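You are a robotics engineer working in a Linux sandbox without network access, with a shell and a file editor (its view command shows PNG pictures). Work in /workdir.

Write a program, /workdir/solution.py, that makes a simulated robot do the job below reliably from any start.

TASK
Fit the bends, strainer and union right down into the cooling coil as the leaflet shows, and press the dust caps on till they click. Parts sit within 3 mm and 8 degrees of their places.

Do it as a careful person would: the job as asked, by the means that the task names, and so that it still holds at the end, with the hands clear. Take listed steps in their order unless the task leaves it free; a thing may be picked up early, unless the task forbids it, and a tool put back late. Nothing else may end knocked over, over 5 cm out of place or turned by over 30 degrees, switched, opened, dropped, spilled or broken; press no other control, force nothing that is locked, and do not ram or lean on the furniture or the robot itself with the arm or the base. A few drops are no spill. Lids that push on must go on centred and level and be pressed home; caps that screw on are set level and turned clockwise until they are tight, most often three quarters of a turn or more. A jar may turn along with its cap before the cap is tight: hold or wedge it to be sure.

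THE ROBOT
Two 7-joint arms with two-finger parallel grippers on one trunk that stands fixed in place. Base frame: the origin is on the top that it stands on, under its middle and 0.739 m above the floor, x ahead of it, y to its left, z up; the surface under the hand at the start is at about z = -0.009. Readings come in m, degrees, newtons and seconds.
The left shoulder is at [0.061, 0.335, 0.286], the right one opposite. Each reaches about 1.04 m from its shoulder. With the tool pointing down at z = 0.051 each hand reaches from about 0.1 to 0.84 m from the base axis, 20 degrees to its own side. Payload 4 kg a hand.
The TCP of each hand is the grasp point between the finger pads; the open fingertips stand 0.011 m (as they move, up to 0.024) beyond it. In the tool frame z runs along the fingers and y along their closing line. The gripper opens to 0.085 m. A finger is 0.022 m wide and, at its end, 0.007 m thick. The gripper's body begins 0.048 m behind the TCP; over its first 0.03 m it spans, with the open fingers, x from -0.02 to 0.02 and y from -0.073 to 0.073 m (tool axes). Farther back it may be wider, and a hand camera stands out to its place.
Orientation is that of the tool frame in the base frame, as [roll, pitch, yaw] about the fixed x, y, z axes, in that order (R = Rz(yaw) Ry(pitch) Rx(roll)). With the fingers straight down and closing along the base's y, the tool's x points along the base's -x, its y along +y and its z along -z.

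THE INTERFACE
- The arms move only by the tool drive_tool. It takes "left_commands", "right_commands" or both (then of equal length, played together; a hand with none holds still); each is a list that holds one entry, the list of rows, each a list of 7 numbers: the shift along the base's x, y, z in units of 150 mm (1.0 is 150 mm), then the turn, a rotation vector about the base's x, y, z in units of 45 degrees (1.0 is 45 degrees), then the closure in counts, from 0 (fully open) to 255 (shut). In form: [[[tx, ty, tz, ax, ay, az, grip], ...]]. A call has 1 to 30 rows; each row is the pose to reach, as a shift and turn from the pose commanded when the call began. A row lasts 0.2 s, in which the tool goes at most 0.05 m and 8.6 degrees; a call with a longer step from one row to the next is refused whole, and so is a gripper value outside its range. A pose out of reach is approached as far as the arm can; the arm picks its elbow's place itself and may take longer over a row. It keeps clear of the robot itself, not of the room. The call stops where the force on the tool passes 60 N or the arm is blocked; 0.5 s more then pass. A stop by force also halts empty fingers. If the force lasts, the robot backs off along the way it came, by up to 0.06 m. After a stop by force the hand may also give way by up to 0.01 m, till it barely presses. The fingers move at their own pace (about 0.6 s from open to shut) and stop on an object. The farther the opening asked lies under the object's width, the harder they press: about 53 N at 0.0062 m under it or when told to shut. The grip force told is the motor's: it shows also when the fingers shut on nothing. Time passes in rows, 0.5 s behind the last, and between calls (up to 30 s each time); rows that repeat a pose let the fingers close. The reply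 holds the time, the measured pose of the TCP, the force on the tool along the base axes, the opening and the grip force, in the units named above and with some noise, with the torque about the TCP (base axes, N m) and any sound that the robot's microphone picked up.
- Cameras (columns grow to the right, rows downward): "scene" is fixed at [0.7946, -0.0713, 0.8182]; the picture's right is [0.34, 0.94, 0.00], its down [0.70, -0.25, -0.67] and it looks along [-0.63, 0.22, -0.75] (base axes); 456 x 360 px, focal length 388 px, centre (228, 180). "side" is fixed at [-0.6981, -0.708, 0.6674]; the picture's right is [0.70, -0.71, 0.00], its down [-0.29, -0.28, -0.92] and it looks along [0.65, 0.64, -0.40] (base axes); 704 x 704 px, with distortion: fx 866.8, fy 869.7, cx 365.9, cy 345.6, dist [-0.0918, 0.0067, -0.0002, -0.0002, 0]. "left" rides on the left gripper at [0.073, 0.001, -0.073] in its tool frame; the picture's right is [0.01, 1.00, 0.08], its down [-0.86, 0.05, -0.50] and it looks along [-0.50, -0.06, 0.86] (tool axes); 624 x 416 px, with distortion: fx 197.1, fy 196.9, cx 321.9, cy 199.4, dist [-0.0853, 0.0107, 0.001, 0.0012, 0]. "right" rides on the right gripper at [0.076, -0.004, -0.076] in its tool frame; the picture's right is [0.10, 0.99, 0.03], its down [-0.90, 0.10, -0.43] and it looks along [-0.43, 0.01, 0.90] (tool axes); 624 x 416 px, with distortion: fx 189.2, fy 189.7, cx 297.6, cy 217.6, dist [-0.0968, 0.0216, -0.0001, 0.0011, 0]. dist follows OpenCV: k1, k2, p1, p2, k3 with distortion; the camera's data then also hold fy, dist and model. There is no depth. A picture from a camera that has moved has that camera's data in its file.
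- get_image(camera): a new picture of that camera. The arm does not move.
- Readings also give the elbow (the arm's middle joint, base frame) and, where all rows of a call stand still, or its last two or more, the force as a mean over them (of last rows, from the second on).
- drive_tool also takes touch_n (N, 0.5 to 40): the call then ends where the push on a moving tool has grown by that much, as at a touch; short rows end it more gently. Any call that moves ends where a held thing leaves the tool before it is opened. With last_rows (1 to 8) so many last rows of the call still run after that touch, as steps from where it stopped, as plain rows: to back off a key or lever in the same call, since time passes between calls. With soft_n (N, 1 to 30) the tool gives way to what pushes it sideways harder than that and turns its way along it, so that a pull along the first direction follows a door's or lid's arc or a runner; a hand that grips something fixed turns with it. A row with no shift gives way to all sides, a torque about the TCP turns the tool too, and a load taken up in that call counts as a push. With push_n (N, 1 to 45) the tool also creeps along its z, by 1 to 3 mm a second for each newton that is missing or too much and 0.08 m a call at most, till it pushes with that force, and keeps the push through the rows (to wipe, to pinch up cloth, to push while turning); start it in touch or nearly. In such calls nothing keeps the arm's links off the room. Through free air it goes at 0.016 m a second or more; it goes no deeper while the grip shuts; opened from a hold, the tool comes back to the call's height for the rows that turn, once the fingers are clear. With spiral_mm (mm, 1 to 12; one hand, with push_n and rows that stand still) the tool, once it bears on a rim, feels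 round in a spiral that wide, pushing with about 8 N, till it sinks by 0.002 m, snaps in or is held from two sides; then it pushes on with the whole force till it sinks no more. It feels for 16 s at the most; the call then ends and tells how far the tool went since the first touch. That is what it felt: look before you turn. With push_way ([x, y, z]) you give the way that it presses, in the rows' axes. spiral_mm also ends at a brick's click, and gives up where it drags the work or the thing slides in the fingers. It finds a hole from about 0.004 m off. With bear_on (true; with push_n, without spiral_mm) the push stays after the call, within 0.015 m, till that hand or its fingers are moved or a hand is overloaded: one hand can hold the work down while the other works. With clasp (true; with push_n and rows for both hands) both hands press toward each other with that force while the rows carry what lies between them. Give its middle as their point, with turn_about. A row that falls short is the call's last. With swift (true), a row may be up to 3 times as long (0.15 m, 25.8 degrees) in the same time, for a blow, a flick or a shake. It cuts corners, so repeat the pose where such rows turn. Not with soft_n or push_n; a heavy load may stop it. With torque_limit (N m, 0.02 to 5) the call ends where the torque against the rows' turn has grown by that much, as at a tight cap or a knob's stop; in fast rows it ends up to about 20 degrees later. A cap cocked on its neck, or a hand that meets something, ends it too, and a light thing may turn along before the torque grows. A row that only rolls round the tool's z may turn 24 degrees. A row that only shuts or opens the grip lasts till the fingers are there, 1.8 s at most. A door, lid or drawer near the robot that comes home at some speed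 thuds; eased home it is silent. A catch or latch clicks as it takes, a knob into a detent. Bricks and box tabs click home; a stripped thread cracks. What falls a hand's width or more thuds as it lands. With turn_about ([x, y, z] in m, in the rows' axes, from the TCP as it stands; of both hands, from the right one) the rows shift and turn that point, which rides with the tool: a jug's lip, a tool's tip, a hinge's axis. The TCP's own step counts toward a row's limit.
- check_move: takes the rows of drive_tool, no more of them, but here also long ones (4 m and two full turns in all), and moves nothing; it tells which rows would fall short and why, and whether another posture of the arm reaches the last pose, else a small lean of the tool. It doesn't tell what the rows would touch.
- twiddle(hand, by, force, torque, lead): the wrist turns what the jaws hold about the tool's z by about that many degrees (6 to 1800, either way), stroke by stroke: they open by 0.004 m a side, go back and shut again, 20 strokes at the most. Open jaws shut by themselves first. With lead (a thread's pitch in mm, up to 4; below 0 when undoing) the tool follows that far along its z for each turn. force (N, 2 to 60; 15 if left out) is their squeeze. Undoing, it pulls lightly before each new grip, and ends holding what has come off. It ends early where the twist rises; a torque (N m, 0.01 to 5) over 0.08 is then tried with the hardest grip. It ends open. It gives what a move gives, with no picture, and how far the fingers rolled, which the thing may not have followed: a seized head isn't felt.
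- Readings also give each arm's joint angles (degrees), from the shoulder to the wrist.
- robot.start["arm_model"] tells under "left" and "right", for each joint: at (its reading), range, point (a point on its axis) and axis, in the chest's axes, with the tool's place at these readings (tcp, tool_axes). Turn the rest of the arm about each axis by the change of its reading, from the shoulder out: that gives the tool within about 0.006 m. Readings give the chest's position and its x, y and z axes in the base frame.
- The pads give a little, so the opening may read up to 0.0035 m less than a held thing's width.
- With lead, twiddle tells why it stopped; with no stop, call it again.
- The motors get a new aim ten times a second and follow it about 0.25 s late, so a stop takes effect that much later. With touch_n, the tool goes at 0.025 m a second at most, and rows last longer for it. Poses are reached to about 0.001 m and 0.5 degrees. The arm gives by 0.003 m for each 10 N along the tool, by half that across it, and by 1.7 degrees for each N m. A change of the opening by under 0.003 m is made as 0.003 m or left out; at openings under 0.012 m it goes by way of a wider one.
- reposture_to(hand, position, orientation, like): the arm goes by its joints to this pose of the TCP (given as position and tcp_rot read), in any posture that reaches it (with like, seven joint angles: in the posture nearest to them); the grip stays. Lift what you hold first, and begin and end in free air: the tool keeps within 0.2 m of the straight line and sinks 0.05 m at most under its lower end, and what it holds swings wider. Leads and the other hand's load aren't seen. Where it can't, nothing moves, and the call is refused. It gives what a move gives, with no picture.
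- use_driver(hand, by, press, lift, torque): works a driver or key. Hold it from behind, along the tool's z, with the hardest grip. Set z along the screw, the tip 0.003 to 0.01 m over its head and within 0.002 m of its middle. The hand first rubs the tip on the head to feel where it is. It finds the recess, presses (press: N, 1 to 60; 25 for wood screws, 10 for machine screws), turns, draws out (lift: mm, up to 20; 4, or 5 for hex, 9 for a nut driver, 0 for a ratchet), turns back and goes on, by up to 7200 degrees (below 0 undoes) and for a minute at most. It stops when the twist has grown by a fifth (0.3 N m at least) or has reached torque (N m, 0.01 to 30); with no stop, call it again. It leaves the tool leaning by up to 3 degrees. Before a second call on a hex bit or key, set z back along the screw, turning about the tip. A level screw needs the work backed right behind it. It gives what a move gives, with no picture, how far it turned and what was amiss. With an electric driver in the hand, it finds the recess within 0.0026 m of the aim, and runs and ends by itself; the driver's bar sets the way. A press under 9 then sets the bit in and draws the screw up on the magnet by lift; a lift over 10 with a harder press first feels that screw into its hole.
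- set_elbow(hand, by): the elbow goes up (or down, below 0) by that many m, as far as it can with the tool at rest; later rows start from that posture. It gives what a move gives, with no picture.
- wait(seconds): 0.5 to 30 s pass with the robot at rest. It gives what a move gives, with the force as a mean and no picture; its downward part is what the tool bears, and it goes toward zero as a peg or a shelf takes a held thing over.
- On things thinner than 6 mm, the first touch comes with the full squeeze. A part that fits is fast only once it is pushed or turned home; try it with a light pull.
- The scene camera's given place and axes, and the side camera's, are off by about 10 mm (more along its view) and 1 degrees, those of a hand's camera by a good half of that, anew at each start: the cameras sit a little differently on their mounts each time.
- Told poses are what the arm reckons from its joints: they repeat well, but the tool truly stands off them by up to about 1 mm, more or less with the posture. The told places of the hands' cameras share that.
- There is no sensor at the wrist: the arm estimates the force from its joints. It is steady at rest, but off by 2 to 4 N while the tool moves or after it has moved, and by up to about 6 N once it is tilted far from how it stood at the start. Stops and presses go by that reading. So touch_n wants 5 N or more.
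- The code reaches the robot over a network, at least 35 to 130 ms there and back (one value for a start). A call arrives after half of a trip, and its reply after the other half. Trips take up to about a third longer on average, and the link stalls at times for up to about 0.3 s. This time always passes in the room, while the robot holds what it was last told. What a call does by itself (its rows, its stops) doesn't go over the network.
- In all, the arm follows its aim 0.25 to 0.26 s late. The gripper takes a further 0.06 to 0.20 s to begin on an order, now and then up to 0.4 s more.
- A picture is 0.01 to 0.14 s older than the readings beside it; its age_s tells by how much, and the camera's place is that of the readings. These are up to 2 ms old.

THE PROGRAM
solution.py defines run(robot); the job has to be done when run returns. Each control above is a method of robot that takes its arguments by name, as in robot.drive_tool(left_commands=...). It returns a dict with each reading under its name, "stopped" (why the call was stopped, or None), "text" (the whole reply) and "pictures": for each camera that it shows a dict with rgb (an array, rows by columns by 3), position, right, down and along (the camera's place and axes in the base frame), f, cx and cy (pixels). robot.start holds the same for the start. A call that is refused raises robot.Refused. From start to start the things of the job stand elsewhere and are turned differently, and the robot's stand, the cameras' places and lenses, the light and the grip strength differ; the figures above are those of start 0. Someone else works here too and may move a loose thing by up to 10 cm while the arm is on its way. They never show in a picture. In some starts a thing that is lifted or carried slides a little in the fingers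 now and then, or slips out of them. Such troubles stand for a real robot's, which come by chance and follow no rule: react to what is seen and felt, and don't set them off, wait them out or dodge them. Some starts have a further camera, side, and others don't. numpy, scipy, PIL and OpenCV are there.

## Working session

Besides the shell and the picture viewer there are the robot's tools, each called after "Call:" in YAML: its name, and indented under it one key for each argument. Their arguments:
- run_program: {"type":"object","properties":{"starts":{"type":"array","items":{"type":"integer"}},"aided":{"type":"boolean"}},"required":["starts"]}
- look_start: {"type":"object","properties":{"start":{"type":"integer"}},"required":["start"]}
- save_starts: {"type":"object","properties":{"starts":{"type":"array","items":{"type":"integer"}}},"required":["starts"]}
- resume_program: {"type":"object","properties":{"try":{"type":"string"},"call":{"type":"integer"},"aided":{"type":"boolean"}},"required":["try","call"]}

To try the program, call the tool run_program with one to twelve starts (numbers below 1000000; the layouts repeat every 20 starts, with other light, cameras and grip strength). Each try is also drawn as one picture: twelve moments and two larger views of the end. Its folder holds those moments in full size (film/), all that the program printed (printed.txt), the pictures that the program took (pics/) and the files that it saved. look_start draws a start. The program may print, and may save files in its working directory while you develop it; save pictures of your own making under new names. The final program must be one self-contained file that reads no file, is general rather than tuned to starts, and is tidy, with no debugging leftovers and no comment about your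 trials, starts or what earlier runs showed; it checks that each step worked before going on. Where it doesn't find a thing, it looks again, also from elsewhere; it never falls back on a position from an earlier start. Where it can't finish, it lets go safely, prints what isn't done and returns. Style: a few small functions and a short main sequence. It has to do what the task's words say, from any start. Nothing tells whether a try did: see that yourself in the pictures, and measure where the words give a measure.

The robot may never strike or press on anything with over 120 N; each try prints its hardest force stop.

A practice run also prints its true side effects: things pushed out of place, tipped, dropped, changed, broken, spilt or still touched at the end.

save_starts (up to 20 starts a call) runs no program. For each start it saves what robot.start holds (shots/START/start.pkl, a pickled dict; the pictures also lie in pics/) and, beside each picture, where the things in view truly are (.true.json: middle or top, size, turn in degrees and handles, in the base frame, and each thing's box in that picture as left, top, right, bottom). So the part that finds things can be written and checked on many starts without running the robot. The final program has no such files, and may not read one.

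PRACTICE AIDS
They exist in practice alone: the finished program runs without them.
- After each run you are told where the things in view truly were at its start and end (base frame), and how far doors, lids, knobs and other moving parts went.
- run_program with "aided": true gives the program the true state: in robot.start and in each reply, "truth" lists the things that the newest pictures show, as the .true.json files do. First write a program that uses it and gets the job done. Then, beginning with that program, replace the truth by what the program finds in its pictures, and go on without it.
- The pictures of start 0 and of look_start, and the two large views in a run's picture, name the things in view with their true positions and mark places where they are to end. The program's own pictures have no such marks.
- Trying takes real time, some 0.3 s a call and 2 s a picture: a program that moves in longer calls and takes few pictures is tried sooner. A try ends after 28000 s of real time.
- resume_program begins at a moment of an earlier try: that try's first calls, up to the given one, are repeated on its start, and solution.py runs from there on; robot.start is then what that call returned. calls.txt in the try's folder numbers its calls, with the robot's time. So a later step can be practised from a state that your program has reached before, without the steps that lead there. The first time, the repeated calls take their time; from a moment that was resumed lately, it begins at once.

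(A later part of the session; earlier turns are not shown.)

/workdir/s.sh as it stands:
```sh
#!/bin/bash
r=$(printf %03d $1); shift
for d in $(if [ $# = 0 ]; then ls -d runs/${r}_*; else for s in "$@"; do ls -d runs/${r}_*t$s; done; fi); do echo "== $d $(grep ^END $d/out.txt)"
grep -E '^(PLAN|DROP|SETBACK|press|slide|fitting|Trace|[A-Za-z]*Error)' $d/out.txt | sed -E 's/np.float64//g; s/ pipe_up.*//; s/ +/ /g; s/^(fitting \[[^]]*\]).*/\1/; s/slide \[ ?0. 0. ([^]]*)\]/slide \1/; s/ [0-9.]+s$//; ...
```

Call:
run_program:
  starts: [300,303,304,307,309,311,312,314,316,319]

```text
start 300: the program ran to its end; ended at 1027 s after 403 calls; force stops 0; side effects: none; picture: runs/022_start300/film.png
truly, at the start (base frame, m): copper return bend middle [0.137, 0.316, 0.021], turned 43.0 degrees; copper return bend middle [0.138, 0.161, 0.021], turned 139.0 degrees; copper return bend middle [0.222, 0.292, 0.021], turned 89.0 degrees; copper return bend middle [0.221, 0.221, 0.021], turned 89.0 degrees; copper return bend middle [0.27, 0.292, 0.021], turned 89.0 degrees; copper return bend middle [0.269, 0.221, 0.021], turned 89.0 degrees; copper return bend middle [0.365, 0.278, 0.021], turned -38.0 degrees; copper inlet strainer middle [0.193, -0.298, 0.031], turned -172.0 degrees; brass outlet union middle [0.244, -0.188, 0.026], turned 151.0 degrees; red dust cap middle [0.1, -0.148, -0.002], turned 62.0 degrees; blue dust cap middle [0.137, -0.208, 0.01], turned -105.0 degrees; coil leaflet middle [0.531, 0.045, 0.123], turned -92.0 degrees; small cooling coil middle [0.228, 0.017, 0.05], turned -91.0 degrees; blue shirt middle [0.256, 0.498, 0.038], its own corners (two of the hem, then the upper outer ends) [[0.263, 0.404, -0.002],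 [0.237, 0.509, -0.004], [0.384, 0.416, 0.006], [0.195, 0.43, -0.004]], the middle of its top edge [0.29, 0.608, -0.001], 12% lying open; coil job board middle [0.256, 0.016, 0.003], turned -91.0 degrees; washing basket middle [0.278, 0.506, 0.033], turned -1.0 degrees
truly, at the end (base frame, m): copper return bend middle [0.214, -0.036, 0.107], turned 89.0 degrees; copper return bend middle [0.241, 0.009, 0.107], turned 89.0 degrees; copper return bend middle [0.242, 0.069, 0.107], turned 89.0 degrees; copper return bend middle [0.216, 0.085, 0.107], turned 89.0 degrees; copper return bend middle [0.24, -0.052, 0.107], turned 89.0 degrees; copper return bend middle [0.215, 0.024, 0.107], turned 89.0 degrees; copper return bend middle [0.226, -0.089, 0.107], turned -31.0 degrees; copper inlet strainer middle [0.217, 0.13, 0.116], turned -126.0 degrees; brass outlet union middle [0.243, 0.114, 0.112], turned 165.0 degrees; red dust cap middle [0.217, 0.13, 0.143], turned 56.0 degrees; blue dust cap middle [0.243, 0.114, 0.135], turned -67.0 degrees; blue shirt middle [0.256, 0.498, 0.038], its own corners (two of the hem, then the upper outer ends) [[0.263, 0.404, -0.002], [0.237, 0.509, -0.004], [0.384, 0.416, 0.006], [0.195, 0.43, -0.004]], the middle of its top edge [0.29, 0.608, -0.001], 12% lying open; washing basket middle [0.278, 0.506, 0.033], turned -1.0 degrees
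All parts are fitted.

start 303: the program ran to its end; ended at 1124 s after 460 calls; force stops 0; side effects: none; picture: runs/022_start303/film.png
truly, at the start (base frame, m): copper return bend middle [0.16, 0.317, 0.025], turned 132.0 degrees; copper return bend middle [0.149, 0.22, 0.019], turned -151.0 degrees; copper return bend middle [0.262, 0.356, 0.03], turned 95.0 degrees; copper return bend middle [0.268, 0.285, 0.03], turned 95.0 degrees; copper return bend middle [0.308, 0.36, 0.03], turned 95.0 degrees; copper return bend middle [0.315, 0.29, 0.03], turned 95.0 degrees; copper return bend middle [0.355, 0.365, 0.03], turned 95.0 degrees; copper inlet strainer middle [0.364, -0.101, 0.04], turned -6.0 degrees; brass outlet union middle [0.313, -0.23, 0.035], turned 70.0 degrees; red dust cap middle [0.275, -0.112, 0.019], turned -104.0 degrees; blue dust cap middle [0.284, -0.187, 0.019], turned -133.0 degrees; small cooling coil middle [0.297, 0.085, 0.058], turned -85.0 degrees; coil job board middle [0.325, 0.087, 0.012], turned -85.0 degrees; coil leaflet middle [0.579, 0.098, 0.133], turned -86.0 degrees; blue shirt middle [0.272, 0.566, 0.048], its own corners (two of the hem, then the upper outer ends) [[0.289, 0.474, 0.007], [0.252, 0.575, 0.005], [0.408, 0.498, 0.016], [0.219, 0.492, 0.005]], the middle of its top edge [0.294, 0.679, 0.009], 12% lying open; washing basket middle [0.294, 0.577, 0.041], turned 5.0 degrees
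truly, at the end (base frame, m): copper return bend middle [0.289, 0.031, 0.115], turned -84.0 degrees; copper return bend middle [0.306, -0.019, 0.115], turned 155.0 degrees; copper return bend middle [0.316, 0.019, 0.115], turned 95.0 degrees; copper return bend middle [0.31, 0.078, 0.115], turned 95.0 degrees; copper return bend middle [0.283, 0.091, 0.115], turned 96.0 degrees; copper return bend middle [0.305, 0.138, 0.115], turned 95.0 degrees; copper return bend middle [0.278, 0.15, 0.115], turned 95.0 degrees; copper inlet strainer middle [0.273, 0.195, 0.124], turned 63.0 degrees; brass outlet union middle [0.301, 0.183, 0.12], turned 79.0 degrees; red dust cap middle [0.273, 0.195, 0.151], turned -41.0 degrees; blue dust cap middle [0.301, 0.183, 0.143], turned -175.0 degrees; blue shirt middle [0.272, 0.566, 0.048], its own corners (two of the hem, then the upper outer ends) [[0.289, 0.474, 0.007], [0.252, 0.575, 0.005], [0.408, 0.498, 0.016], [0.219, 0.492, 0.005]], the middle of its top edge [0.294, 0.679, 0.009], 12% lying open; washing basket middle [0.294, 0.577, 0.041], turned 5.0 degrees
All parts are fitted.

start 304: the program ran to its end; ended at 1030 s after 416 calls; force stops 0; side effects: none; picture: runs/022_start304/film.png
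truly, at the start (base frame, m): copper return bend middle [0.155, 0.316, 0.012], turned -69.0 degrees; copper return bend middle [0.201, 0.154, 0.023], turned 25.0 degrees; copper return bend middle [0.272, 0.333, 0.023], turned 93.0 degrees; copper return bend middle [0.276, 0.264, 0.023], turned 93.0 degrees; copper return bend middle [0.318, 0.336, 0.023], turned 93.0 degrees; copper return bend middle [0.322, 0.266, 0.023], turned 93.0 degrees; copper return bend middle [0.364, 0.339, 0.023], turned 93.0 degrees; copper inlet strainer middle [0.326, -0.133, 0.033], turned -68.0 degrees; brass outlet union middle [0.275, -0.243, 0.028], turned 43.0 degrees; red dust cap middle [0.227, -0.042, 0.012], turned 110.0 degrees; blue dust cap middle [0.18, -0.167, 0.001], turned 20.0 degrees; small cooling coil middle [0.296, 0.065, 0.051], turned -87.0 degrees; coil job board middle [0.324, 0.067, 0.006], turned -87.0 degrees; coil leaflet middle [0.586, 0.102, 0.126], turned -83.0 degrees; blue shirt middle [0.289, 0.547, 0.041], its own corners (two of the hem, then the upper outer ends) [[0.302, 0.454, 0.001], [0.27, 0.557, -0.001], [0.422, 0.474, 0.01], [0.233, 0.475, -0.001]], the middle of its top edge [0.315, 0.659, 0.003], 12% lying open; washing basket middle [0.311, 0.557, 0.038], turned 3.0 degrees
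truly, at the end (base frame, m): copper return bend middle [0.287, 0.013, 0.107], turned 93.0 degrees; copper return bend middle [0.302, -0.038, 0.107], turned -27.0 degrees; copper return bend middle [0.28, 0.131, 0.107], turned 93.0 degrees; copper return bend middle [0.31, 0.059, 0.107], turned 93.0 degrees; copper return bend middle [0.313, 0.0, 0.107], turned 93.0 degrees; copper return bend middle [0.306, 0.117, 0.107], turned 93.0 degrees; copper return bend middle [0.283, 0.072, 0.107], turned 93.0 degrees; copper inlet strainer middle [0.278, 0.175, 0.116], turned -65.0 degrees; brass outlet union middle [0.304, 0.162, 0.112], turned 4.0 degrees; red dust cap middle [0.278, 0.175, 0.143], turned 113.0 degrees; blue dust cap middle [0.304, 0.162, 0.134], turned -4.0 degrees; blue shirt middle [0.289, 0.547, 0.041], its own corners (two of the hem, then the upper outer ends) [[0.302, 0.454, 0.001], [0.27, 0.557, -0.001], [0.422, 0.474, 0.01], [0.233, 0.475, -0.001]], the middle of its top edge [0.315, 0.659, 0.003], 12% lying open; washing basket middle [0.311, 0.557, 0.038], turned 3.0 degrees
All parts are fitted.

start 307: the program ran to its end; ended at 1320 s after 559 calls; force stops 0; side effects: none; picture: runs/022_start307/film.png
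truly, at the start (base frame, m): copper return bend middle [0.214, 0.192, 0.025], turned -60.0 degrees; copper return bend middle [0.22, 0.131, 0.025], turned 101.0 degrees; copper return bend middle [0.305, 0.233, 0.025], turned 94.0 degrees; copper return bend middle [0.31, 0.161, 0.025], turned 94.0 degrees; copper return bend middle [0.353, 0.236, 0.025], turned 94.0 degrees; copper return bend middle [0.358, 0.164, 0.025], turned 94.0 degrees; copper return bend middle [0.441, 0.276, 0.025], turned 22.0 degrees; copper inlet strainer middle [0.421, -0.16, 0.035], turned -96.0 degrees; brass outlet union middle [0.371, -0.359, 0.03], turned -151.0 degrees; red dust cap middle [0.303, -0.231, 0.014], turned 11.0 degrees; blue dust cap middle [0.33, -0.341, 0.014], turned 137.0 degrees; small cooling coil middle [0.333, -0.045, 0.054], turned -86.0 degrees; coil job board middle [0.361, -0.043, 0.007], turned -86.0 degrees; coil leaflet middle [0.624, -0.072, 0.127], turned -89.0 degrees; blue shirt middle [0.323, 0.437, 0.042], its own corners (two of the hem, then the upper outer ends) [[0.337, 0.344, 0.002], [0.304, 0.447, 0.0], [0.457, 0.365, 0.01], [0.268, 0.365, -0.001]], the middle of its top edge [0.348, 0.55, 0.003], 12% lying open
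truly, at the end (base frame, m): copper return bend middle [0.343, 0.01, 0.111], turned -86.0 degrees; copper return bend middle [0.319, -0.038, 0.111], turned 94.0 degrees; copper return bend middle [0.315, 0.023, 0.111], turned 94.0 degrees; copper return bend middle [0.346, -0.051, 0.111], turned 94.0 degrees; copper return bend middle [0.34, -0.151, 0.111], turned -26.0 degrees; copper return bend middle [0.351, -0.112, 0.111], turned 94.0 degrees; copper return bend middle [0.323, -0.098, 0.111], turned -86.0 degrees; copper inlet strainer middle [0.312, 0.069, 0.121], turned -93.0 degrees; brass outlet union middle [0.34, 0.055, 0.117], turned -93.0 degrees; red dust cap middle [0.312, 0.069, 0.149], turned -168.0 degrees; blue dust cap middle [0.34, 0.055, 0.14], turned -102.0 degrees; blue shirt middle [0.323, 0.437, 0.042], its own corners (two of the hem, then the upper outer ends) [[0.337, 0.344, 0.002], [0.304, 0.447, 0.0], [0.457, 0.365, 0.01], [0.268, 0.365, -0.001]], the middle of its top edge [0.348, 0.55, 0.003], 12% lying open; washing basket middle [0.345, 0.447, 0.035], turned 4.0 degrees
red cap: the red cap has been moved; looking again
All parts are fitted.

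start 309: the program ran to its end; ended at 1031 s after 425 calls; force stops 0; side effects: none; picture: runs/022_start309/film.png
truly, at the start (base frame, m): copper return bend middle [0.207, 0.284, 0.023], turned 97.0 degrees; copper return bend middle [0.19, 0.15, 0.023], turned 101.0 degrees; copper return bend middle [0.253, 0.289, 0.023], turned 97.0 degrees; copper return bend middle [0.261, 0.22, 0.023], turned 97.0 degrees; copper return bend middle [0.3, 0.294, 0.023], turned 97.0 degrees; copper return bend middle [0.308, 0.225, 0.023], turned 97.0 degrees; copper return bend middle [0.346, 0.3, 0.023], turned 97.0 degrees; copper inlet strainer middle [0.335, -0.175, 0.032], turned 129.0 degrees; brass outlet union middle [0.325, -0.323, 0.017], turned 21.0 degrees; red dust cap middle [0.244, -0.146, 0.012], turned 129.0 degrees; blue dust cap middle [0.283, -0.22, 0.012], turned 134.0 degrees; small cooling coil middle [0.293, 0.022, 0.051], turned -83.0 degrees; coil job board middle [0.321, 0.025, 0.005], turned -83.0 degrees; coil leaflet middle [0.596, 0.056, 0.126], turned -84.0 degrees; blue shirt middle [0.259, 0.503, 0.041], its own corners (two of the hem, then the upper outer ends) [[0.277, 0.411, 0.001], [0.239, 0.511, -0.001], [0.396, 0.438, 0.009], [0.207, 0.427, -0.001]], the middle of its top edge [0.278, 0.616, 0.002], 12% lying open; washing basket middle [0.28, 0.514, 0.039], turned 7.0 degrees
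truly, at the end (base frame, m): copper return bend middle [0.28, 0.028, 0.107], turned 97.0 degrees; copper return bend middle [0.287, -0.031, 0.107], turned 97.0 degrees; copper return bend middle [0.273, 0.087, 0.107], turned 96.0 degrees; copper return bend middle [0.307, 0.016, 0.107], turned 96.0 degrees; copper return bend middle [0.305, -0.081, 0.107], turned 156.0 degrees; copper return bend middle [0.3, 0.075, 0.107], turned 97.0 degrees; copper return bend middle [0.314, -0.043, 0.107], turned 97.0 degrees; copper inlet strainer middle [0.268, 0.131, 0.116], turned -161.0 degrees; brass outlet union middle [0.295, 0.119, 0.112], turned 166.0 degrees; red dust cap middle [0.268, 0.131, 0.143], turned 92.0 degrees; blue dust cap middle [0.295, 0.119, 0.134], turned 105.0 degrees; blue shirt middle [0.259, 0.503, 0.041], its own corners (two of the hem, then the upper outer ends) [[0.277, 0.411, 0.001], [0.239, 0.511, -0.001], [0.396, 0.438, 0.009], [0.207, 0.427, -0.001]], the middle of its top edge [0.278, 0.616, 0.002], 12% lying open; washing basket middle [0.28, 0.514, 0.039], turned 7.0 degrees
All parts are fitted.

start 311: the program ran to its end; ended at 1314 s after 508 calls; force stops 0; side effects: none; picture: runs/022_start311/film.png
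truly, at the start (base frame, m): copper return bend middle [0.262, 0.227, 0.031], turned 85.0 degrees; copper return bend middle [0.255, 0.153, 0.031], turned 86.0 degrees; copper return bend middle [0.282, 0.273, 0.031], turned 177.0 degrees; copper return bend middle [0.304, 0.149, 0.031], turned 85.0 degrees; copper return bend middle [0.36, 0.218, 0.031], turned 85.0 degrees; copper return bend middle [0.353, 0.145, 0.031], turned 85.0 degrees; copper return bend middle [0.486, 0.242, 0.031], turned 71.0 degrees; copper inlet strainer middle [0.365, -0.233, 0.041], turned -138.0 degrees; brass outlet union middle [0.279, -0.381, 0.037], turned -96.0 degrees; red dust cap middle [0.191, -0.288, 0.02], turned 11.0 degrees; blue dust cap middle [0.223, -0.345, 0.02], turned -80.0 degrees; small cooling coil middle [0.295, -0.063, 0.061], turned -95.0 degrees; coil leaflet middle [0.598, -0.033, 0.133], turned -98.0 degrees; coil job board middle [0.325, -0.065, 0.013], turned -95.0 degrees; blue shirt middle [0.36, 0.415, 0.048], its own corners (two of the hem, then the upper outer ends) [[0.36, 0.321, 0.007], [0.342, 0.427, 0.006], [0.482, 0.323, 0.016], [0.295, 0.352, 0.005]], the middle of its top edge [0.402, 0.522, 0.009], 12% lying open; washing basket middle [0.383, 0.421, 0.045], turned -5.0 degrees
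truly, at the end (base frame, m): copper return bend middle [0.283, -0.054, 0.12], turned 85.0 degrees; copper return bend middle [0.308, -0.072, 0.12], turned 85.0 degrees; copper return bend middle [0.277, -0.116, 0.12], turned -96.0 degrees; copper return bend middle [0.303, -0.134, 0.12], turned 85.0 degrees; copper return bend middle [0.314, -0.009, 0.12], turned 85.0 degrees; copper return bend middle [0.286, -0.172, 0.12], turned 145.0 degrees; copper return bend middle [0.288, 0.008, 0.12], turned 85.0 degrees; copper inlet strainer middle [0.292, 0.055, 0.13], turned -137.0 degrees; brass outlet union middle [0.318, 0.037, 0.126], turned 112.0 degrees; red dust cap middle [0.292, 0.055, 0.158], turned 55.0 degrees; blue dust cap middle [0.318, 0.037, 0.149], turned 17.0 degrees; blue shirt middle [0.36, 0.415, 0.048], its own corners (two of the hem, then the upper outer ends) [[0.36, 0.321, 0.007], [0.342, 0.427, 0.006], [0.482, 0.323, 0.016], [0.295, 0.352, 0.005]], the middle of its top edge [0.402, 0.522, 0.009], 12% lying open; washing basket middle [0.383, 0.421, 0.045], turned -5.0 degrees
union: the part slipped out of the fingers; looking again
All parts are fitted.

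start 312: the program ran to its end; ended at 1712 s after 701 calls; force stops 0; side effects: none; picture: runs/022_start312/film.png
truly, at the start (base frame, m): copper return bend middle [0.202, 0.259, 0.027], turned 94.0 degrees; copper return bend middle [0.208, 0.19, 0.027], turned 94.0 degrees; copper return bend middle [0.248, 0.263, 0.027], turned 94.0 degrees; copper return bend middle [0.254, 0.194, 0.027], turned 94.0 degrees; copper return bend middle [0.294, 0.267, 0.027], turned 94.0 degrees; copper return bend middle [0.3, 0.197, 0.027], turned 94.0 degrees; copper return bend middle [0.434, 0.258, 0.022], turned -175.0 degrees; copper inlet strainer middle [0.312, -0.2, 0.036], turned 142.0 degrees; brass outlet union middle [0.374, -0.262, 0.032], turned -64.0 degrees; red dust cap middle [0.207, -0.213, 0.016], turned -144.0 degrees; blue dust cap middle [0.228, -0.273, 0.016], turned -116.0 degrees; small cooling coil middle [0.278, -0.004, 0.055], turned -86.0 degrees; coil leaflet middle [0.578, -0.002, 0.13], turned -84.0 degrees; coil job board middle [0.306, -0.001, 0.01], turned -86.0 degrees
truly, at the end (base frame, m): copper return bend middle [0.265, 0.003, 0.11], turned 95.0 degrees; copper return bend middle [0.291, -0.01, 0.11], turned 94.0 degrees; copper return bend middle [0.261, 0.061, 0.11], turned 94.0 degrees; copper return bend middle [0.296, -0.068, 0.11], turned 94.0 degrees; copper return bend middle [0.286, -0.106, 0.11], turned -26.0 degrees; copper return bend middle [0.287, 0.049, 0.11], turned 94.0 degrees; copper return bend middle [0.27, -0.056, 0.11], turned -86.0 degrees; copper inlet strainer middle [0.257, 0.105, 0.12], turned -170.0 degrees; brass outlet union middle [0.284, 0.092, 0.115], turned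 34.0 degrees; red dust cap middle [0.257, 0.105, 0.147], turned -172.0 degrees; blue dust cap middle [0.284, 0.092, 0.138], turned -149.0 degrees; blue shirt middle [0.261, 0.478, 0.045], its own corners (two of the hem, then the upper outer ends) [[0.277, 0.385, 0.005], [0.242, 0.487, 0.003], [0.396, 0.408, 0.013], [0.207, 0.405, 0.003]], the middle of its top edge [0.285, 0.591, 0.006], 12% lying open; washing basket middle [0.283, 0.488, 0.042], turned 4.0 degrees
front bend 3: the bend has been moved; looking again
red cap: the red cap has been moved; looking again
All parts are fitted.

start 314: the program ran to its end; ended at 1144 s after 442 calls; force stops 0; side effects: none; picture: runs/022_start314/film.png
truly, at the start (base frame, m): copper return bend middle [0.172, 0.344, 0.03], turned 91.0 degrees; copper return bend middle [0.156, 0.203, 0.03], turned -130.0 degrees; copper return bend middle [0.219, 0.345, 0.03], turned 91.0 degrees; copper return bend middle [0.221, 0.274, 0.03], turned 93.0 degrees; copper return bend middle [0.267, 0.346, 0.03], turned 91.0 degrees; copper return bend middle [0.268, 0.275, 0.03], turned 91.0 degrees; copper return bend middle [0.345, 0.307, 0.03], turned -98.0 degrees; copper inlet strainer middle [0.259, -0.131, 0.039], turned -48.0 degrees; brass outlet union middle [0.295, -0.294, 0.009], turned -6.0 degrees; red dust cap middle [0.193, -0.145, 0.018], turned 59.0 degrees; blue dust cap middle [0.185, -0.21, 0.018], turned 37.0 degrees; coil leaflet middle [0.526, 0.136, 0.132], turned -91.0 degrees; small cooling coil middle [0.236, 0.071, 0.058], turned -89.0 degrees; blue shirt middle [0.245, 0.553, 0.047], its own corners (two of the hem, then the upper outer ends) [[0.255, 0.46, 0.007],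 [0.225, 0.564, 0.005], [0.376, 0.476, 0.015], [0.187, 0.483, 0.005]], the middle of its top edge [0.274, 0.665, 0.008], 12% lying open; coil job board middle [0.264, 0.072, 0.012], turned -89.0 degrees; washing basket middle [0.267, 0.562, 0.041], turned 1.0 degrees
truly, at the end (base frame, m): copper return bend middle [0.224, 0.019, 0.115], turned 91.0 degrees; copper return bend middle [0.223, 0.079, 0.115], turned 91.0 degrees; copper return bend middle [0.238, -0.033, 0.115], turned 152.0 degrees; copper return bend middle [0.249, 0.064, 0.115], turned 91.0 degrees; copper return bend middle [0.25, 0.004, 0.115], turned 91.0 degrees; copper return bend middle [0.247, 0.124, 0.115], turned 91.0 degrees; copper return bend middle [0.221, 0.138, 0.115], turned -89.0 degrees; copper inlet strainer middle [0.22, 0.183, 0.124], turned 37.0 degrees; brass outlet union middle [0.246, 0.169, 0.12], turned -47.0 degrees; red dust cap middle [0.22, 0.183, 0.151], turned 132.0 degrees; blue dust cap middle [0.246, 0.169, 0.143], turned 19.0 degrees; blue shirt middle [0.245, 0.553, 0.047], its own corners (two of the hem, then the upper outer ends) [[0.255, 0.46, 0.007], [0.225, 0.564, 0.005], [0.376, 0.476, 0.015], [0.187, 0.483, 0.005]], the middle of its top edge [0.274, 0.665, 0.008], 12% lying open; washing basket middle [0.267, 0.562, 0.041], turned 1.0 degrees
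All parts are fitted.

start 316: the program ran to its end; ended at 6117 s after 2705 calls; force stops 0; side effects: none; picture: runs/022_start316/film.png
truly, at the start (base frame, m): copper return bend middle [0.278, 0.318, 0.03], turned 85.0 degrees; copper return bend middle [0.199, 0.206, 0.01], turned -44.0 degrees; copper return bend middle [0.327, 0.314, 0.03], turned 85.0 degrees; copper return bend middle [0.321, 0.239, 0.03], turned 85.0 degrees; copper return bend middle [0.377, 0.31, 0.03], turned -94.0 degrees; copper return bend middle [0.371, 0.235, 0.03], turned 84.0 degrees; copper return bend middle [0.492, 0.263, 0.03], turned 167.0 degrees; copper inlet strainer middle [0.316, -0.19, 0.04], turned 61.0 degrees; brass outlet union middle [0.335, -0.3, 0.035], turned -152.0 degrees; red dust cap middle [0.208, -0.15, 0.018], turned -71.0 degrees; blue dust cap middle [0.253, -0.24, 0.018], turned 170.0 degrees; small cooling coil middle [0.314, 0.025, 0.06], turned -95.0 degrees; coil job board middle [0.343, 0.023, 0.011], turned -95.0 degrees; coil leaflet middle [0.617, -0.002, 0.13], turned -93.0 degrees; blue shirt middle [0.375, 0.504, 0.045], its own corners (two of the hem, then the upper outer ends) [[0.376, 0.409, 0.005], [0.357, 0.516, 0.003], [0.497, 0.413, 0.014], [0.31, 0.44, 0.003]], the middle of its top edge [0.416, 0.611, 0.006], 12% lying open; washing basket middle [0.398, 0.51, 0.04], turned -5.0 degrees
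truly, at the end (base frame, m): copper return bend middle [0.322, -0.046, 0.119], turned 85.0 degrees; copper return bend middle [0.581, -0.555, 0.004], turned -150.0 degrees; copper return bend middle [0.305, -0.084, 0.119], turned 145.0 degrees; copper return bend middle [0.332, 0.08, 0.119], turned 85.0 degrees; copper return bend middle [0.306, 0.098, 0.119], turned -95.0 degrees; copper return bend middle [0.327, 0.017, 0.119], turned 85.0 degrees; copper return bend middle [0.301, 0.035, 0.119], turned 85.0 degrees; copper inlet strainer middle [0.316, -0.189, 0.04], turned 61.0 degrees; brass outlet union middle [0.335, -0.3, 0.035], turned -152.0 degrees; red dust cap middle [0.208, -0.149, 0.018], turned -71.0 degrees; blue dust cap middle [0.254, -0.24, 0.018], turned 170.0 degrees; blue shirt middle [0.375, 0.504, 0.045], its own corners (two of the hem, then the upper outer ends) [[0.376, 0.409, 0.005], [0.357, 0.516, 0.003], [0.497, 0.413, 0.014], [0.31, 0.44, 0.003]], the middle of its top edge [0.416, 0.611, 0.006], 12% lying open; washing basket middle [0.398, 0.51, 0.04], turned -5.0 degrees
front bend 2: the part slipped out of the fingers; looking again
front bend 2: the bend does not go home; looking again
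front bend 2: the bend does not go home; looking again
front bend 2: the part slipped out of the fingers; looking again
front bend 2: the bend does not go home; looking again
front bend 2: the part slipped out of the fingers; looking again
front bend 3: no bend is to be seen; looking again
front bend 3: no bend is to be seen; looking again
front bend 3: no bend is to be seen; looking again
front bend 3: no bend is to be seen; looking again
front bend 3: no bend is to be seen; looking again
Not done: front bend 3, union, strainer, red cap, blue cap

start 319: the program ran to its end; ended at 1484 s after 604 calls; force stops 0; side effects: none; picture: runs/022_start319/film.png
truly, at the start (base frame, m): copper return bend middle [0.134, 0.364, 0.003], turned 20.0 degrees; copper return bend middle [0.182, 0.299, 0.027], turned -37.0 degrees; copper return bend middle [0.261, 0.412, 0.027], turned 92.0 degrees; copper return bend middle [0.263, 0.34, 0.027], turned 92.0 degrees; copper return bend middle [0.308, 0.413, 0.027], turned 92.0 degrees; copper return bend middle [0.311, 0.342, 0.027], turned 92.0 degrees; copper return bend middle [0.362, 0.444, 0.027], turned -116.0 degrees; copper inlet strainer middle [0.305, -0.069, 0.037], turned -88.0 degrees; brass outlet union middle [0.307, -0.136, 0.033], turned -147.0 degrees; red dust cap middle [0.197, -0.014, 0.016], turned 171.0 degrees; blue dust cap middle [0.27, -0.182, 0.016], turned -58.0 degrees; small cooling coil middle [0.279, 0.135, 0.056], turned -88.0 degrees; coil leaflet middle [0.572, 0.154, 0.129], turned -86.0 degrees; coil job board middle [0.308, 0.136, 0.009], turned -88.0 degrees; blue shirt middle [0.285, 0.598, 0.045], its own corners (two of the hem, then the upper outer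 ends) [[0.296, 0.504, 0.004], [0.266, 0.608, 0.002], [0.417, 0.521, 0.013], [0.228, 0.527, 0.002]], the middle of its top edge [0.314, 0.709, 0.006], 12% lying open; washing basket middle [0.307, 0.607, 0.04], turned 2.0 degrees
truly, at the end (base frame, m): copper return bend middle [0.267, 0.082, 0.113], turned -88.0 degrees; copper return bend middle [0.294, 0.068, 0.113], turned -88.0 degrees; copper return bend middle [0.266, 0.143, 0.113], turned 92.0 degrees; copper return bend middle [0.293, 0.128, 0.113], turned 92.0 degrees; copper return bend middle [0.264, 0.203, 0.113], turned 92.0 degrees; copper return bend middle [0.291, 0.189, 0.113], turned 92.0 degrees; copper return bend middle [0.282, 0.03, 0.113], turned 152.0 degrees; copper inlet strainer middle [0.262, 0.249, 0.123], turned -15.0 degrees; brass outlet union middle [0.289, 0.234, 0.119], turned -48.0 degrees; red dust cap middle [0.262, 0.249, 0.15], turned -88.0 degrees; blue dust cap middle [0.289, 0.234, 0.141], turned 34.0 degrees; blue shirt middle [0.285, 0.598, 0.045], its own corners (two of the hem, then the upper outer ends) [[0.296, 0.504, 0.004], [0.266, 0.608, 0.002], [0.417, 0.521, 0.013], [0.228, 0.527, 0.002]], the middle of its top edge [0.314, 0.709, 0.006], 12% lying open; washing basket middle [0.307, 0.607, 0.04], turned 2.0 degrees
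front bend 3: the fingers missed the bend; looking again
All parts are fitted.
```

```bash
cd /workdir; ./s.sh 22 316 312 319 | cut -c1-700; grep -E '^(FOUND|examine bend)' runs/022_start316/out.txt | sed -E 's/(union|strainer|red cap|blue cap) \[[^;]*;?//g' | cut -c1-150 | head -40
```

```text
== runs/022_start316 END real 6232 s, cpu 941 s, 323 MB
SETBACK the part slipped out of the fingers;
  front bend 2 right staging cost 16.2 lean 0 0 [0.513 0.051 0.003] tilt 90 w 0.039 c 10.0 0;
  front bend 2 right staging cost 18.3 lean 13 15 [0.198 0.205 0.009] tilt 101 w 0.039 c 10.0 0;
  front bend 2 right final cost 19.8 lean 45 45 [ 0.299 -0.383 0.003] tilt 90 w 0.044 c 9.0 0;
  front bend 2 right final cost 19.8 lean 45 45 [ 0.299 -0.384 0.003] tilt 90 w 0.044 c 9.0 0;press 0.0 0.0 False 7.7;press 1.7 0.0 False 7.4;press -1.7 0.0 False 7.7;press 0.0 1.7 False 7.4;press 0.0 -1.7 False 7.9;press 3.4 0.0 False 10.7;press -3.4 0.0 False 10.0;press 0.0 0.0 False 7.8;press 5.1 0.0 False 10.6;press -5.1 0.0 False 10.9;press 1.7 1.7 False 10.4;press -1.7 -1.7 False 10.0;press 1.7 -1.7 False 10.5;press -1.7 1.7 False 7.4;press 0.0 3.4 False 10.7;press 0.0 -3.4 False 10.6;press 6.8 0.0 False 10.8;press -6.8 0.0 False 10.8;press 0.0 0.0 False 7.7;SETBACK the bend does not go home;
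  front bend 2 right final cost 28.2 lean 45 45 [ 0.299 -0.383 0.003] tilt 90 w 0.044 c 9.0 0;press 0.0 0.0 False 7.6;press 1.7 0.0 False 7.5;press -1.7 0.0 False 7.7;press 0.0 1.7 False 7.6;press 0.0 -1.7 False 7.9;press 3.4 0.0 False 10.9;press -3.4 0.0 False 10.5;press 0.0 0.0 False 7.4;press 5.1 0.0 False 11.0;press -5.1 0.0 False 11.3;press 1.7 1.7 False 10.8;press -1.7 -1.7 False 7.5;press 1.7 -1.7 False 10.7;press -1.7 1.7 False 7.4;press 0.0 3.4 False 10.8;press 0.0 -3.4 False 11.0;press 6.8 0.0 False 10.7;press -6.8 0.0 False 10.9;press 0.0 0.0 False 7.6;SETBACK the bend does not go home;
  front bend 2 right staging cost 11.6 lean 0 0 [ 0.300 -0.383 0.003] tilt 90 w 0.012 c 9.0 0;
  front bend 2 right staging cost 11.6 lean 0 0 [ 0.301 -0.383 0.003] tilt 90 w 0.012 c 9.0 0;SETBACK the part slipped out of the fingers;
  front bend 2 right final cost 19.8 lean 45 45 [ 0.356 -0.474 0.003] tilt 90 w 0.044 c 9.0 0;press 0.0 0.0 False 6.0;press 1.7 0.0 False 9.1;press -1.7 0.0 False 6.6;press 0.0 1.7 False 6.2;press 0.0 -1.7 False 6.4;press 3.4 0.0 False 8.8;press -3.4 0.0 False 6.6;press 0.0 0.0 False 6.2;press 5.1 0.0 False 8.9;press -5.1 0.0 False 9.2;press 1.7 1.7 False 9.0;press -1.7 -1.7 False 6.4;press 1.7 -1.7 False 9.1;press -1.7 1.7 False 8.6;press 0.0 3.4 False 9.4;press 0.0 -3.4 False 9.1;press 6.8 0.0 False 8.9;press -6.8 0.0 False 9.1;press 0.0 0.0 False 9.3;SETBACK the bend does not go home;
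  front bend 2 right final cost 28.7 lean 45 45 [ 0.357 -0.473 0.003] tilt 90 w 0.044 c 9.0 0;SETBACK the part slipped out of the fingers;
  front bend 2 right staging cost 16.6 lean 0 0 [0.513 0.051 0.003] tilt 90 w 0.039 c 10.0 0;
  front bend 2 left staging cost 17.7 lean 0 0 [0.513 0.051 0.003] tilt 90 w 0.039 c 10.0 0;
  front bend 2 left final cost 21.1 lean 60 30 [ 0.403 -0.182 0.015] tilt 90 w 0.044 c 9.0 0;
  front bend 2 left final cost 21.8 lean 45 45 [ 0.403 -0.185 0.015] tilt 90 w 0.044 c 9.0 0;press 0.0 0.0 False 2.6;press top False -0.9;SETBACK no bend is to be seen;
== runs/022_start312 END real 1734 s, cpu 165 s, 261 MB

  front bend 3 left final cost 4.2 lean 23 0 [0.434 0.258 0.021] tilt 23 w 0.011 c 0.0 0;SETBACK the bend has been moved;
  front bend 3 right staging cost 12.6 lean 0 0 [0.446 0.280 0.003] tilt 90 w 0.011 c 9.0 0;
  front bend 3 right staging cost 19.1 lean 45 45 [ 0.324 -0.379 0.003] tilt 90 w 0.041 c 9.0 0;fitting [0.2 0.8 0. ];SETBACK the red cap has been moved;fitting [ 0.4 -0. 0. ];slide -0.2;press top False -0.6;fitting [ 1.4 -0.6 0. ];slide -0.7;press top True -0.4;
== runs/022_start319 END real 1555 s, cpu 143 s, 259 MB

  front bend 3 right staging cost 25.8 lean 15 15 [0.133 0.363 0.002] tilt 90 w 0.037 c 19.64 -20;SETBACK the fingers missed the bend;
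  front bend 3 right staging cost 32.2 lean 15 15 [0.129 0.350 0.002] tilt 90 w 0.012 c 18.0 0;
  front bend 3 right staging cost 32.8 lean 15 15 [0.129 0.350 0.002] tilt 90 w 0.012 c 18.0 0;
  front bend 3 left staging cost 21.6 lean 45 45 [ 0.307 -0.254 0.002] tilt 90 w 0.042 c 9.0 0;
  front bend 3 left staging cost 20.9 lean 45 45 [ 0.309 -0.255 0.002] tilt 90 w 0.042 c 9.0 0;fitting [ 0. -1.1 0. ];slide -1.6;press top True -1.0;fitting [ 1.1 -0.5 0. ];slide -2.8;press top True -0.7;
FOUND 11 of 11 in 22 bend [200 206  10] t99 0.54;    bend [492 263  29] t0 0.50; bend [279 318  29] t0 0.46; bend [322 240  29] t0 0.56; bend [328 313
examine bend 3 [-1.  -0.5 -0.2] 99 0.47
FOUND 6 of 6 in 18 bend [199 206  10] t100 0.52; bend [501  56  20] t36 0.24;    
examine bend 3 [-0.3 -0.5 -0.1] 99 0.46
examine bend 3 [ 2.1 -1.6 -2.4] 0 0.09
FOUND 6 of 6 in 50 bend [199 206  10] t99 0.59; bend [511  52  13] t104 0.56;    
examine bend 3 [-0.7 -0.3 -0. ] 101 0.44
examine bend 4 [ 2.5 -0.4 -8.7] 90 0.57
examine bend 4 [-0.4  0.   0. ] 90 0.56
examine bend 4 [-0.4 -1.3  0. ] 90 0.82
FOUND 6 of 6 in 18 bend [ 298 -384    4] t90 0.85; bend [499  53  16] t39 0.21;    
examine bend 3 [ 7.1  2.6 -0.7] 90 0.12
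examine bend 4 [ 1.5  0.2 -0. ] 90 0.81
FOUND 6 of 6 in 43 bend [ 299 -383    4] t90 0.83; bend [513  50   4] t90 0.65;    
examine bend 2 [-0.8  1.2  0. ] 90 0.62
examine bend 4 [ 0.8 -0.3 -0. ] 90 0.8
examine bend 4 [ 0.2 -0.1 -0. ] 90 0.81
FOUND 6 of 6 in 18 bend [ 300 -384    4] t90 0.85; bend [500  53  21] t35 0.21;    
examine bend 4 [ 3.9 -1.5 -3.6] 0 0.07
examine bend 4 [ 1.6 -0.3  0. ] 90 0.81
FOUND 6 of 6 in 43 bend [ 300 -383    4] t90 0.83; bend [513  50   4] t90 0.65;    
examine bend 2 [-0.9  0.9  0. ] 90 0.59
examine bend 4 [ 0.9 -0.2 -0. ] 90 0.79
examine bend 4 [ 0.3 -0.2  0. ] 90 0.81
FOUND 6 of 6 in 18 bend [ 355 -474    4] t90 0.74; bend [499  53  20] t33 0.22;    
examine bend 3 [-1.3  2.9 -0.7] 31 0.09
examine bend 4 [2.4 0.3 0. ] 90 0.8
FOUND 6 of 6 in 50 bend [ 355 -475    4] t90 0.79; bend [514  50   4] t90 0.67;    
examine bend 4 [-0.3  0.8  0. ] 90 0.58
examine bend 4 [1.7 0.3 0. ] 90 0.79
examine bend 4 [-0.1  0.   0. ] 90 0.78
FOUND 6 of 6 in 18 bend [ 355 -474    4] t90 0.74; bend [500  54  20] t34 0.22;    
examine bend 3 [ 2.4 -0.1 -2.3] 0 0.08
examine bend 4 [2.7 0.3 0. ] 90 0.79
FOUND 6 of 6 in 50 bend [ 355 -474    4] t90 0.79; bend [513  51   4] t90 0.64;    
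examine bend 4 [0.5 0.7 0. ] 90 0.55
examine bend 4 [1.8 0.6 0. ] 90 0.77
examine bend 4 [ 0.3 -0.2 -0. ] 90 0.77
FOUND 5 of 6 in 18 bend [500  53  20] t33 0.21;    
examine bend 3 [2.7 7.4 1.5] 41 0.09
```

```bash
cd /workdir && grep -nE 'heard|press top|^press|slide' runs/022_start312/out.txt | tail -9 | sed -E 's/"(right|left) joints[^"]*",?//' | cut -c1-230; n=$(grep -n 'press top False' runs/022_start312/out.txt | cut -d: -f1); sed -n "$((n-12)),$((n))p" runs/022_start312/out.txt | sed -E 's/"(right|left) joints[^"]*",?//; s/pipe_up.//; s/ q \[[^]]*\]//' | cut -c1-170; echo; f=runs/022_start316/out.txt; grep -nE 'heard|slipped out of the fingers pipe' $f | sed -E 's/"(right|left) joints[^"]*",?//; s/pipe_up.//; s/ q \[[^]]*\]//' | cut -c1-330; n=$(grep -n 'press 0.0 0.0 False 7.7' $f | head -1| cut -d: -f1); sed -n "$((n-20)),$((n+16))p" $f | sed -E 's/"(right|left) joints[^"]*",?//; s/pipe_up.bring.//; s/ q \[[^]]*\]//' | cut -c1-150
```

```text
525:press 0.0 0.0 False -0.3
692:slide [ 0.   0.  -0.2]
697:press 0.0 0.0 False 0.3
698:  #598 1474.8 l pipe_up.bring.insert.let_go.set_fingers.drive.command [257.6 105.7 165.5] f [0.  0.2 1.8] w 0.0213 q [ 40  11 -10 124   3  44 154] [ 'heard: snap']
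724:press top False -0.6
769:slide [ 0.   0.  -0.7]
777:press 0.0 0.0 False 0.4
794:  #683 1647.5 l pipe_up.press_home.press.drive.command [285.8  92.1 169. ] f [-0.7 -0.4 12.4] w 0.0 q [  46   14   -1  120    0   46 -107] [ 'heard: snap']
797:press top True -0.4
  #611 1506.3 l press_home.press.feel.drive.command [258.  105.8 178.5] f [0.6 1.  4.4] w 0.0 []
  #612 1507.2 l press_home.press.drive.command [258.9 105.4 178.2] f [0.2 1.4 9. ] w 0.0 []
  #613 1508.1 l press_home.press.drive.command [258.8 105.4 178. ] f [ 0.4  1.4 13.7] w 0.0 []
  #614 1509.1 l press_home.press.drive.command [258.5 104.6 178. ] f [ 0.6  2.2 20.5] w 0.0 []
  #615 1510.0 l press_home.press.drive.command [258.6 104.7 177.9] f [ 0.6  2.4 24.9] w 0.0 []
  #616 1511.0 l press_home.press.drive.command [258.8 104.7 177.8] f [ 0.6  2.5 29.2] w 0.0 []
  #617 1511.9 l press_home.press.drive.command [258.9 104.8 177.7] f [ 0.6  2.5 35.8] w 0.0 []
  #618 1512.8 l press_home.press.drive.command [258.7 105.1 177.6] f [ 0.9  2.2 40.1] w 0.0 []
  #619 1513.8 l press_home.press.drive.command [258.9 104.9 177.5] f [ 1.   2.5 46.6] w 0.0 []
  #620 1514.7 l press_home.press.drive.command [259.  105.  177.5] f [ 0.9  2.6 51. ] w 0.0 []
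  #621 1515.6 l press_home.press.drive.command [259.6 104.6 177.1] f [ 0.9  3.2 57.8] w 0.0 []
  #622 1516.8 l press_home.press.drive.command [257.9 105.8 178.4] f [1.  0.7 5.5] w 0.0 []
press top False -0.6

237:  #207 516.0 l bring.insert.travel.move.drive.command [424.  137.6 220.3] f [ 0.6  1.1 -0.1] w 0.0 [ 'heard: thud', 'stopped in row 12 (left hand): the held thing left the tool; the commanded pose is now the measured one']
238:SETBACK the part slipped out of the fingers bring.insert.travel.move.drive
1304:SETBACK the part slipped out of the fingers bring.set_down.travel.move.drive
1982:  #1761 3812.6 r bring.insert.travel.move.drive.command [ 432.6 -282.6  196.2] f [-1.3  0.3 -0.7] w 0.0 [ 'heard: thud', 'stopped in row 16 (right hand): the held thing left the tool; the commanded pose is now the measured one']
1983:SETBACK the part slipped out of the fingers bring.insert.travel.move.drive
  #444 1092.6 r examine.view_closely.look_round.look_at.travel.swing.command [ 238.9 -251.4  194.2] f [-0.8  1.4 -2.1] w 0.0851 
  #445 picture 136 examine.view_closely.look_round.look_at
examine bend 4 [-0.4 -1.3  0. ] 90 0.82
PLAN front bend 2 right final cost 19.8 lean 45 45 [ 0.2995 -0.3845  0.0038] tilt 90 w 0.0442 c 9.0 0 0.9s
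  #446 1095.8 r pick.set_fingers.drive.command [ 238.7 -251.7  193.9] f [-0.9  1.5 -2. ] w 0.058 []
  #447 1101.7 r pick.travel.swing.command [ 278.6 -420.6   99.9] f [-1.7 -0.9 -1.6] w 0.058 
  #448 1102.8 r pick.travel.move.drive.command [ 277.7 -420.4   57.6] f [-1.5  1.9 -2.5] w 0.058 []
  #449 picture 137 pick
absent? bend 0.87 708
  #450 1105.8 r pick.feel.drive.command [ 295.9 -390.4   22.1] f [-2.1  0.9  0.3] w 0.058 []
  #451 1107.5 r pick.set_fingers.drive.command [ 295.7 -390.    22.3] f [-2.1  1.1  0.3] w 0.0439 []
  #452 1109.5 r pick.feel.drive.command [ 295.8 -390.3   46.8] f [-1.6 -0.1 -1.7] w 0.0439 []
  #453 1116.2 r insert.travel.move.drive.command [392.3 -48.3 185.8] f [-1.3  1.  -1. ] w 0.0439 []
  #454 1118.4 r insert.travel.move.drive.command [281.8  35.  149.4] f [-0.9  2.1 -1.2] w 0.0439 []
  #455 1119.3 r insert.move.drive.command [281.9  35.1 149.8] f [-0.8  2.1 -1.2] w 0.0439 []
  #456 1122.6 r insert.press.feel.drive.command [282.3  35.3 134.1] f [0.7 3.3 1.3] w 0.0439 [ "stopped in row 13 (right hand): the force on the tool 
  #457 1123.9 r insert.press.feel.drive.command [282.3  35.3 134.1] f [1.8 2.7 1.9] w 0.0439 [ "stopped in row 4 (right hand): the force on the tool c
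  #458 1124.8 r insert.press.drive.command [282.2  35.4 134. ] f [0.9 2.1 6. ] w 0.0439 []
  #459 1125.8 r insert.press.drive.command [282.1  35.4 133.8] f [-0.4  0.7 12.2] w 0.0439 []
  #460 1126.5 r insert.press.drive.command [282.3  35.4 134.1] f [1.9 2.6 1.3] w 0.0439 []
press 0.0 0.0 False 7.7
  #461 1127.7 r insert.move.drive.command [282.3  34.7 149.7] f [-1.3  2.4 -2.2] w 0.0439 []
  #462 1128.6 r insert.move.drive.command [280.7  35.2 149.7] f [-0.8  1.8 -0.9] w 0.0439 []
  #463 1131.9 r insert.press.feel.drive.command [282.4  35.1 134.4] f [1.5 2.4 0.8] w 0.0439 [ "stopped in row 14 (right hand): the force on the tool 
  #464 1133.3 r insert.press.feel.drive.command [282.2  35.2 134.1] f [ 1.9  2.5 -0.1] w 0.0439 [ "stopped in row 4 (right hand): the force on the too
  #465 1134.3 r insert.press.drive.command [282.3  35.4 134. ] f [2.2 0.6 5.1] w 0.0439 []
  #466 1135.2 r insert.press.drive.command [281.9  35.3 133.6] f [ 1.5 -0.7  9.5] w 0.0439 []
  #467 1136.2 r insert.press.drive.command [281.9  35.3 133.5] f [ 0.  -0.8 13.8] w 0.0439 []
  #468 1136.9 r insert.press.drive.command [282.   35.4 133.8] f [2.4 1.5 1.9] w 0.0439 []
press 1.7 0.0 False 7.4
  #469 1138.1 r insert.move.drive.command [280.3  34.9 149.8] f [ 0.1  1.5 -0.7] w 0.0439 []
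  #470 1139.0 r insert.move.drive.command [284.   34.8 149.5] f [ 0.1  1.4 -0.5] w 0.0439 []
  #471 1142.3 r insert.press.feel.drive.command [283.6  35.3 135.7] f [ 0.5  1.6 -0.9] w 0.0439 [ "stopped in row 13 (right hand): the force on the to
  #472 1143.6 r insert.press.feel.drive.command [283.5  35.1 135.7] f [ 0.3  2.2 -1.4] w 0.0439 [ "stopped in row 4 (right hand): the force on the too
  #473 1144.5 r insert.press.drive.command [283.2  35.2 135.2] f [-0.9  2.6  1.1] w 0.0439 []
  #474 1145.5 r insert.press.drive.command [282.8  35.2 135. ] f [-2.3  1.1  7. ] w 0.0439 []
  #475 1146.4 r insert.press.drive.command [282.2  35.2 133.8] f [-4.8  0.1 10.7] w 0.0439 []
```

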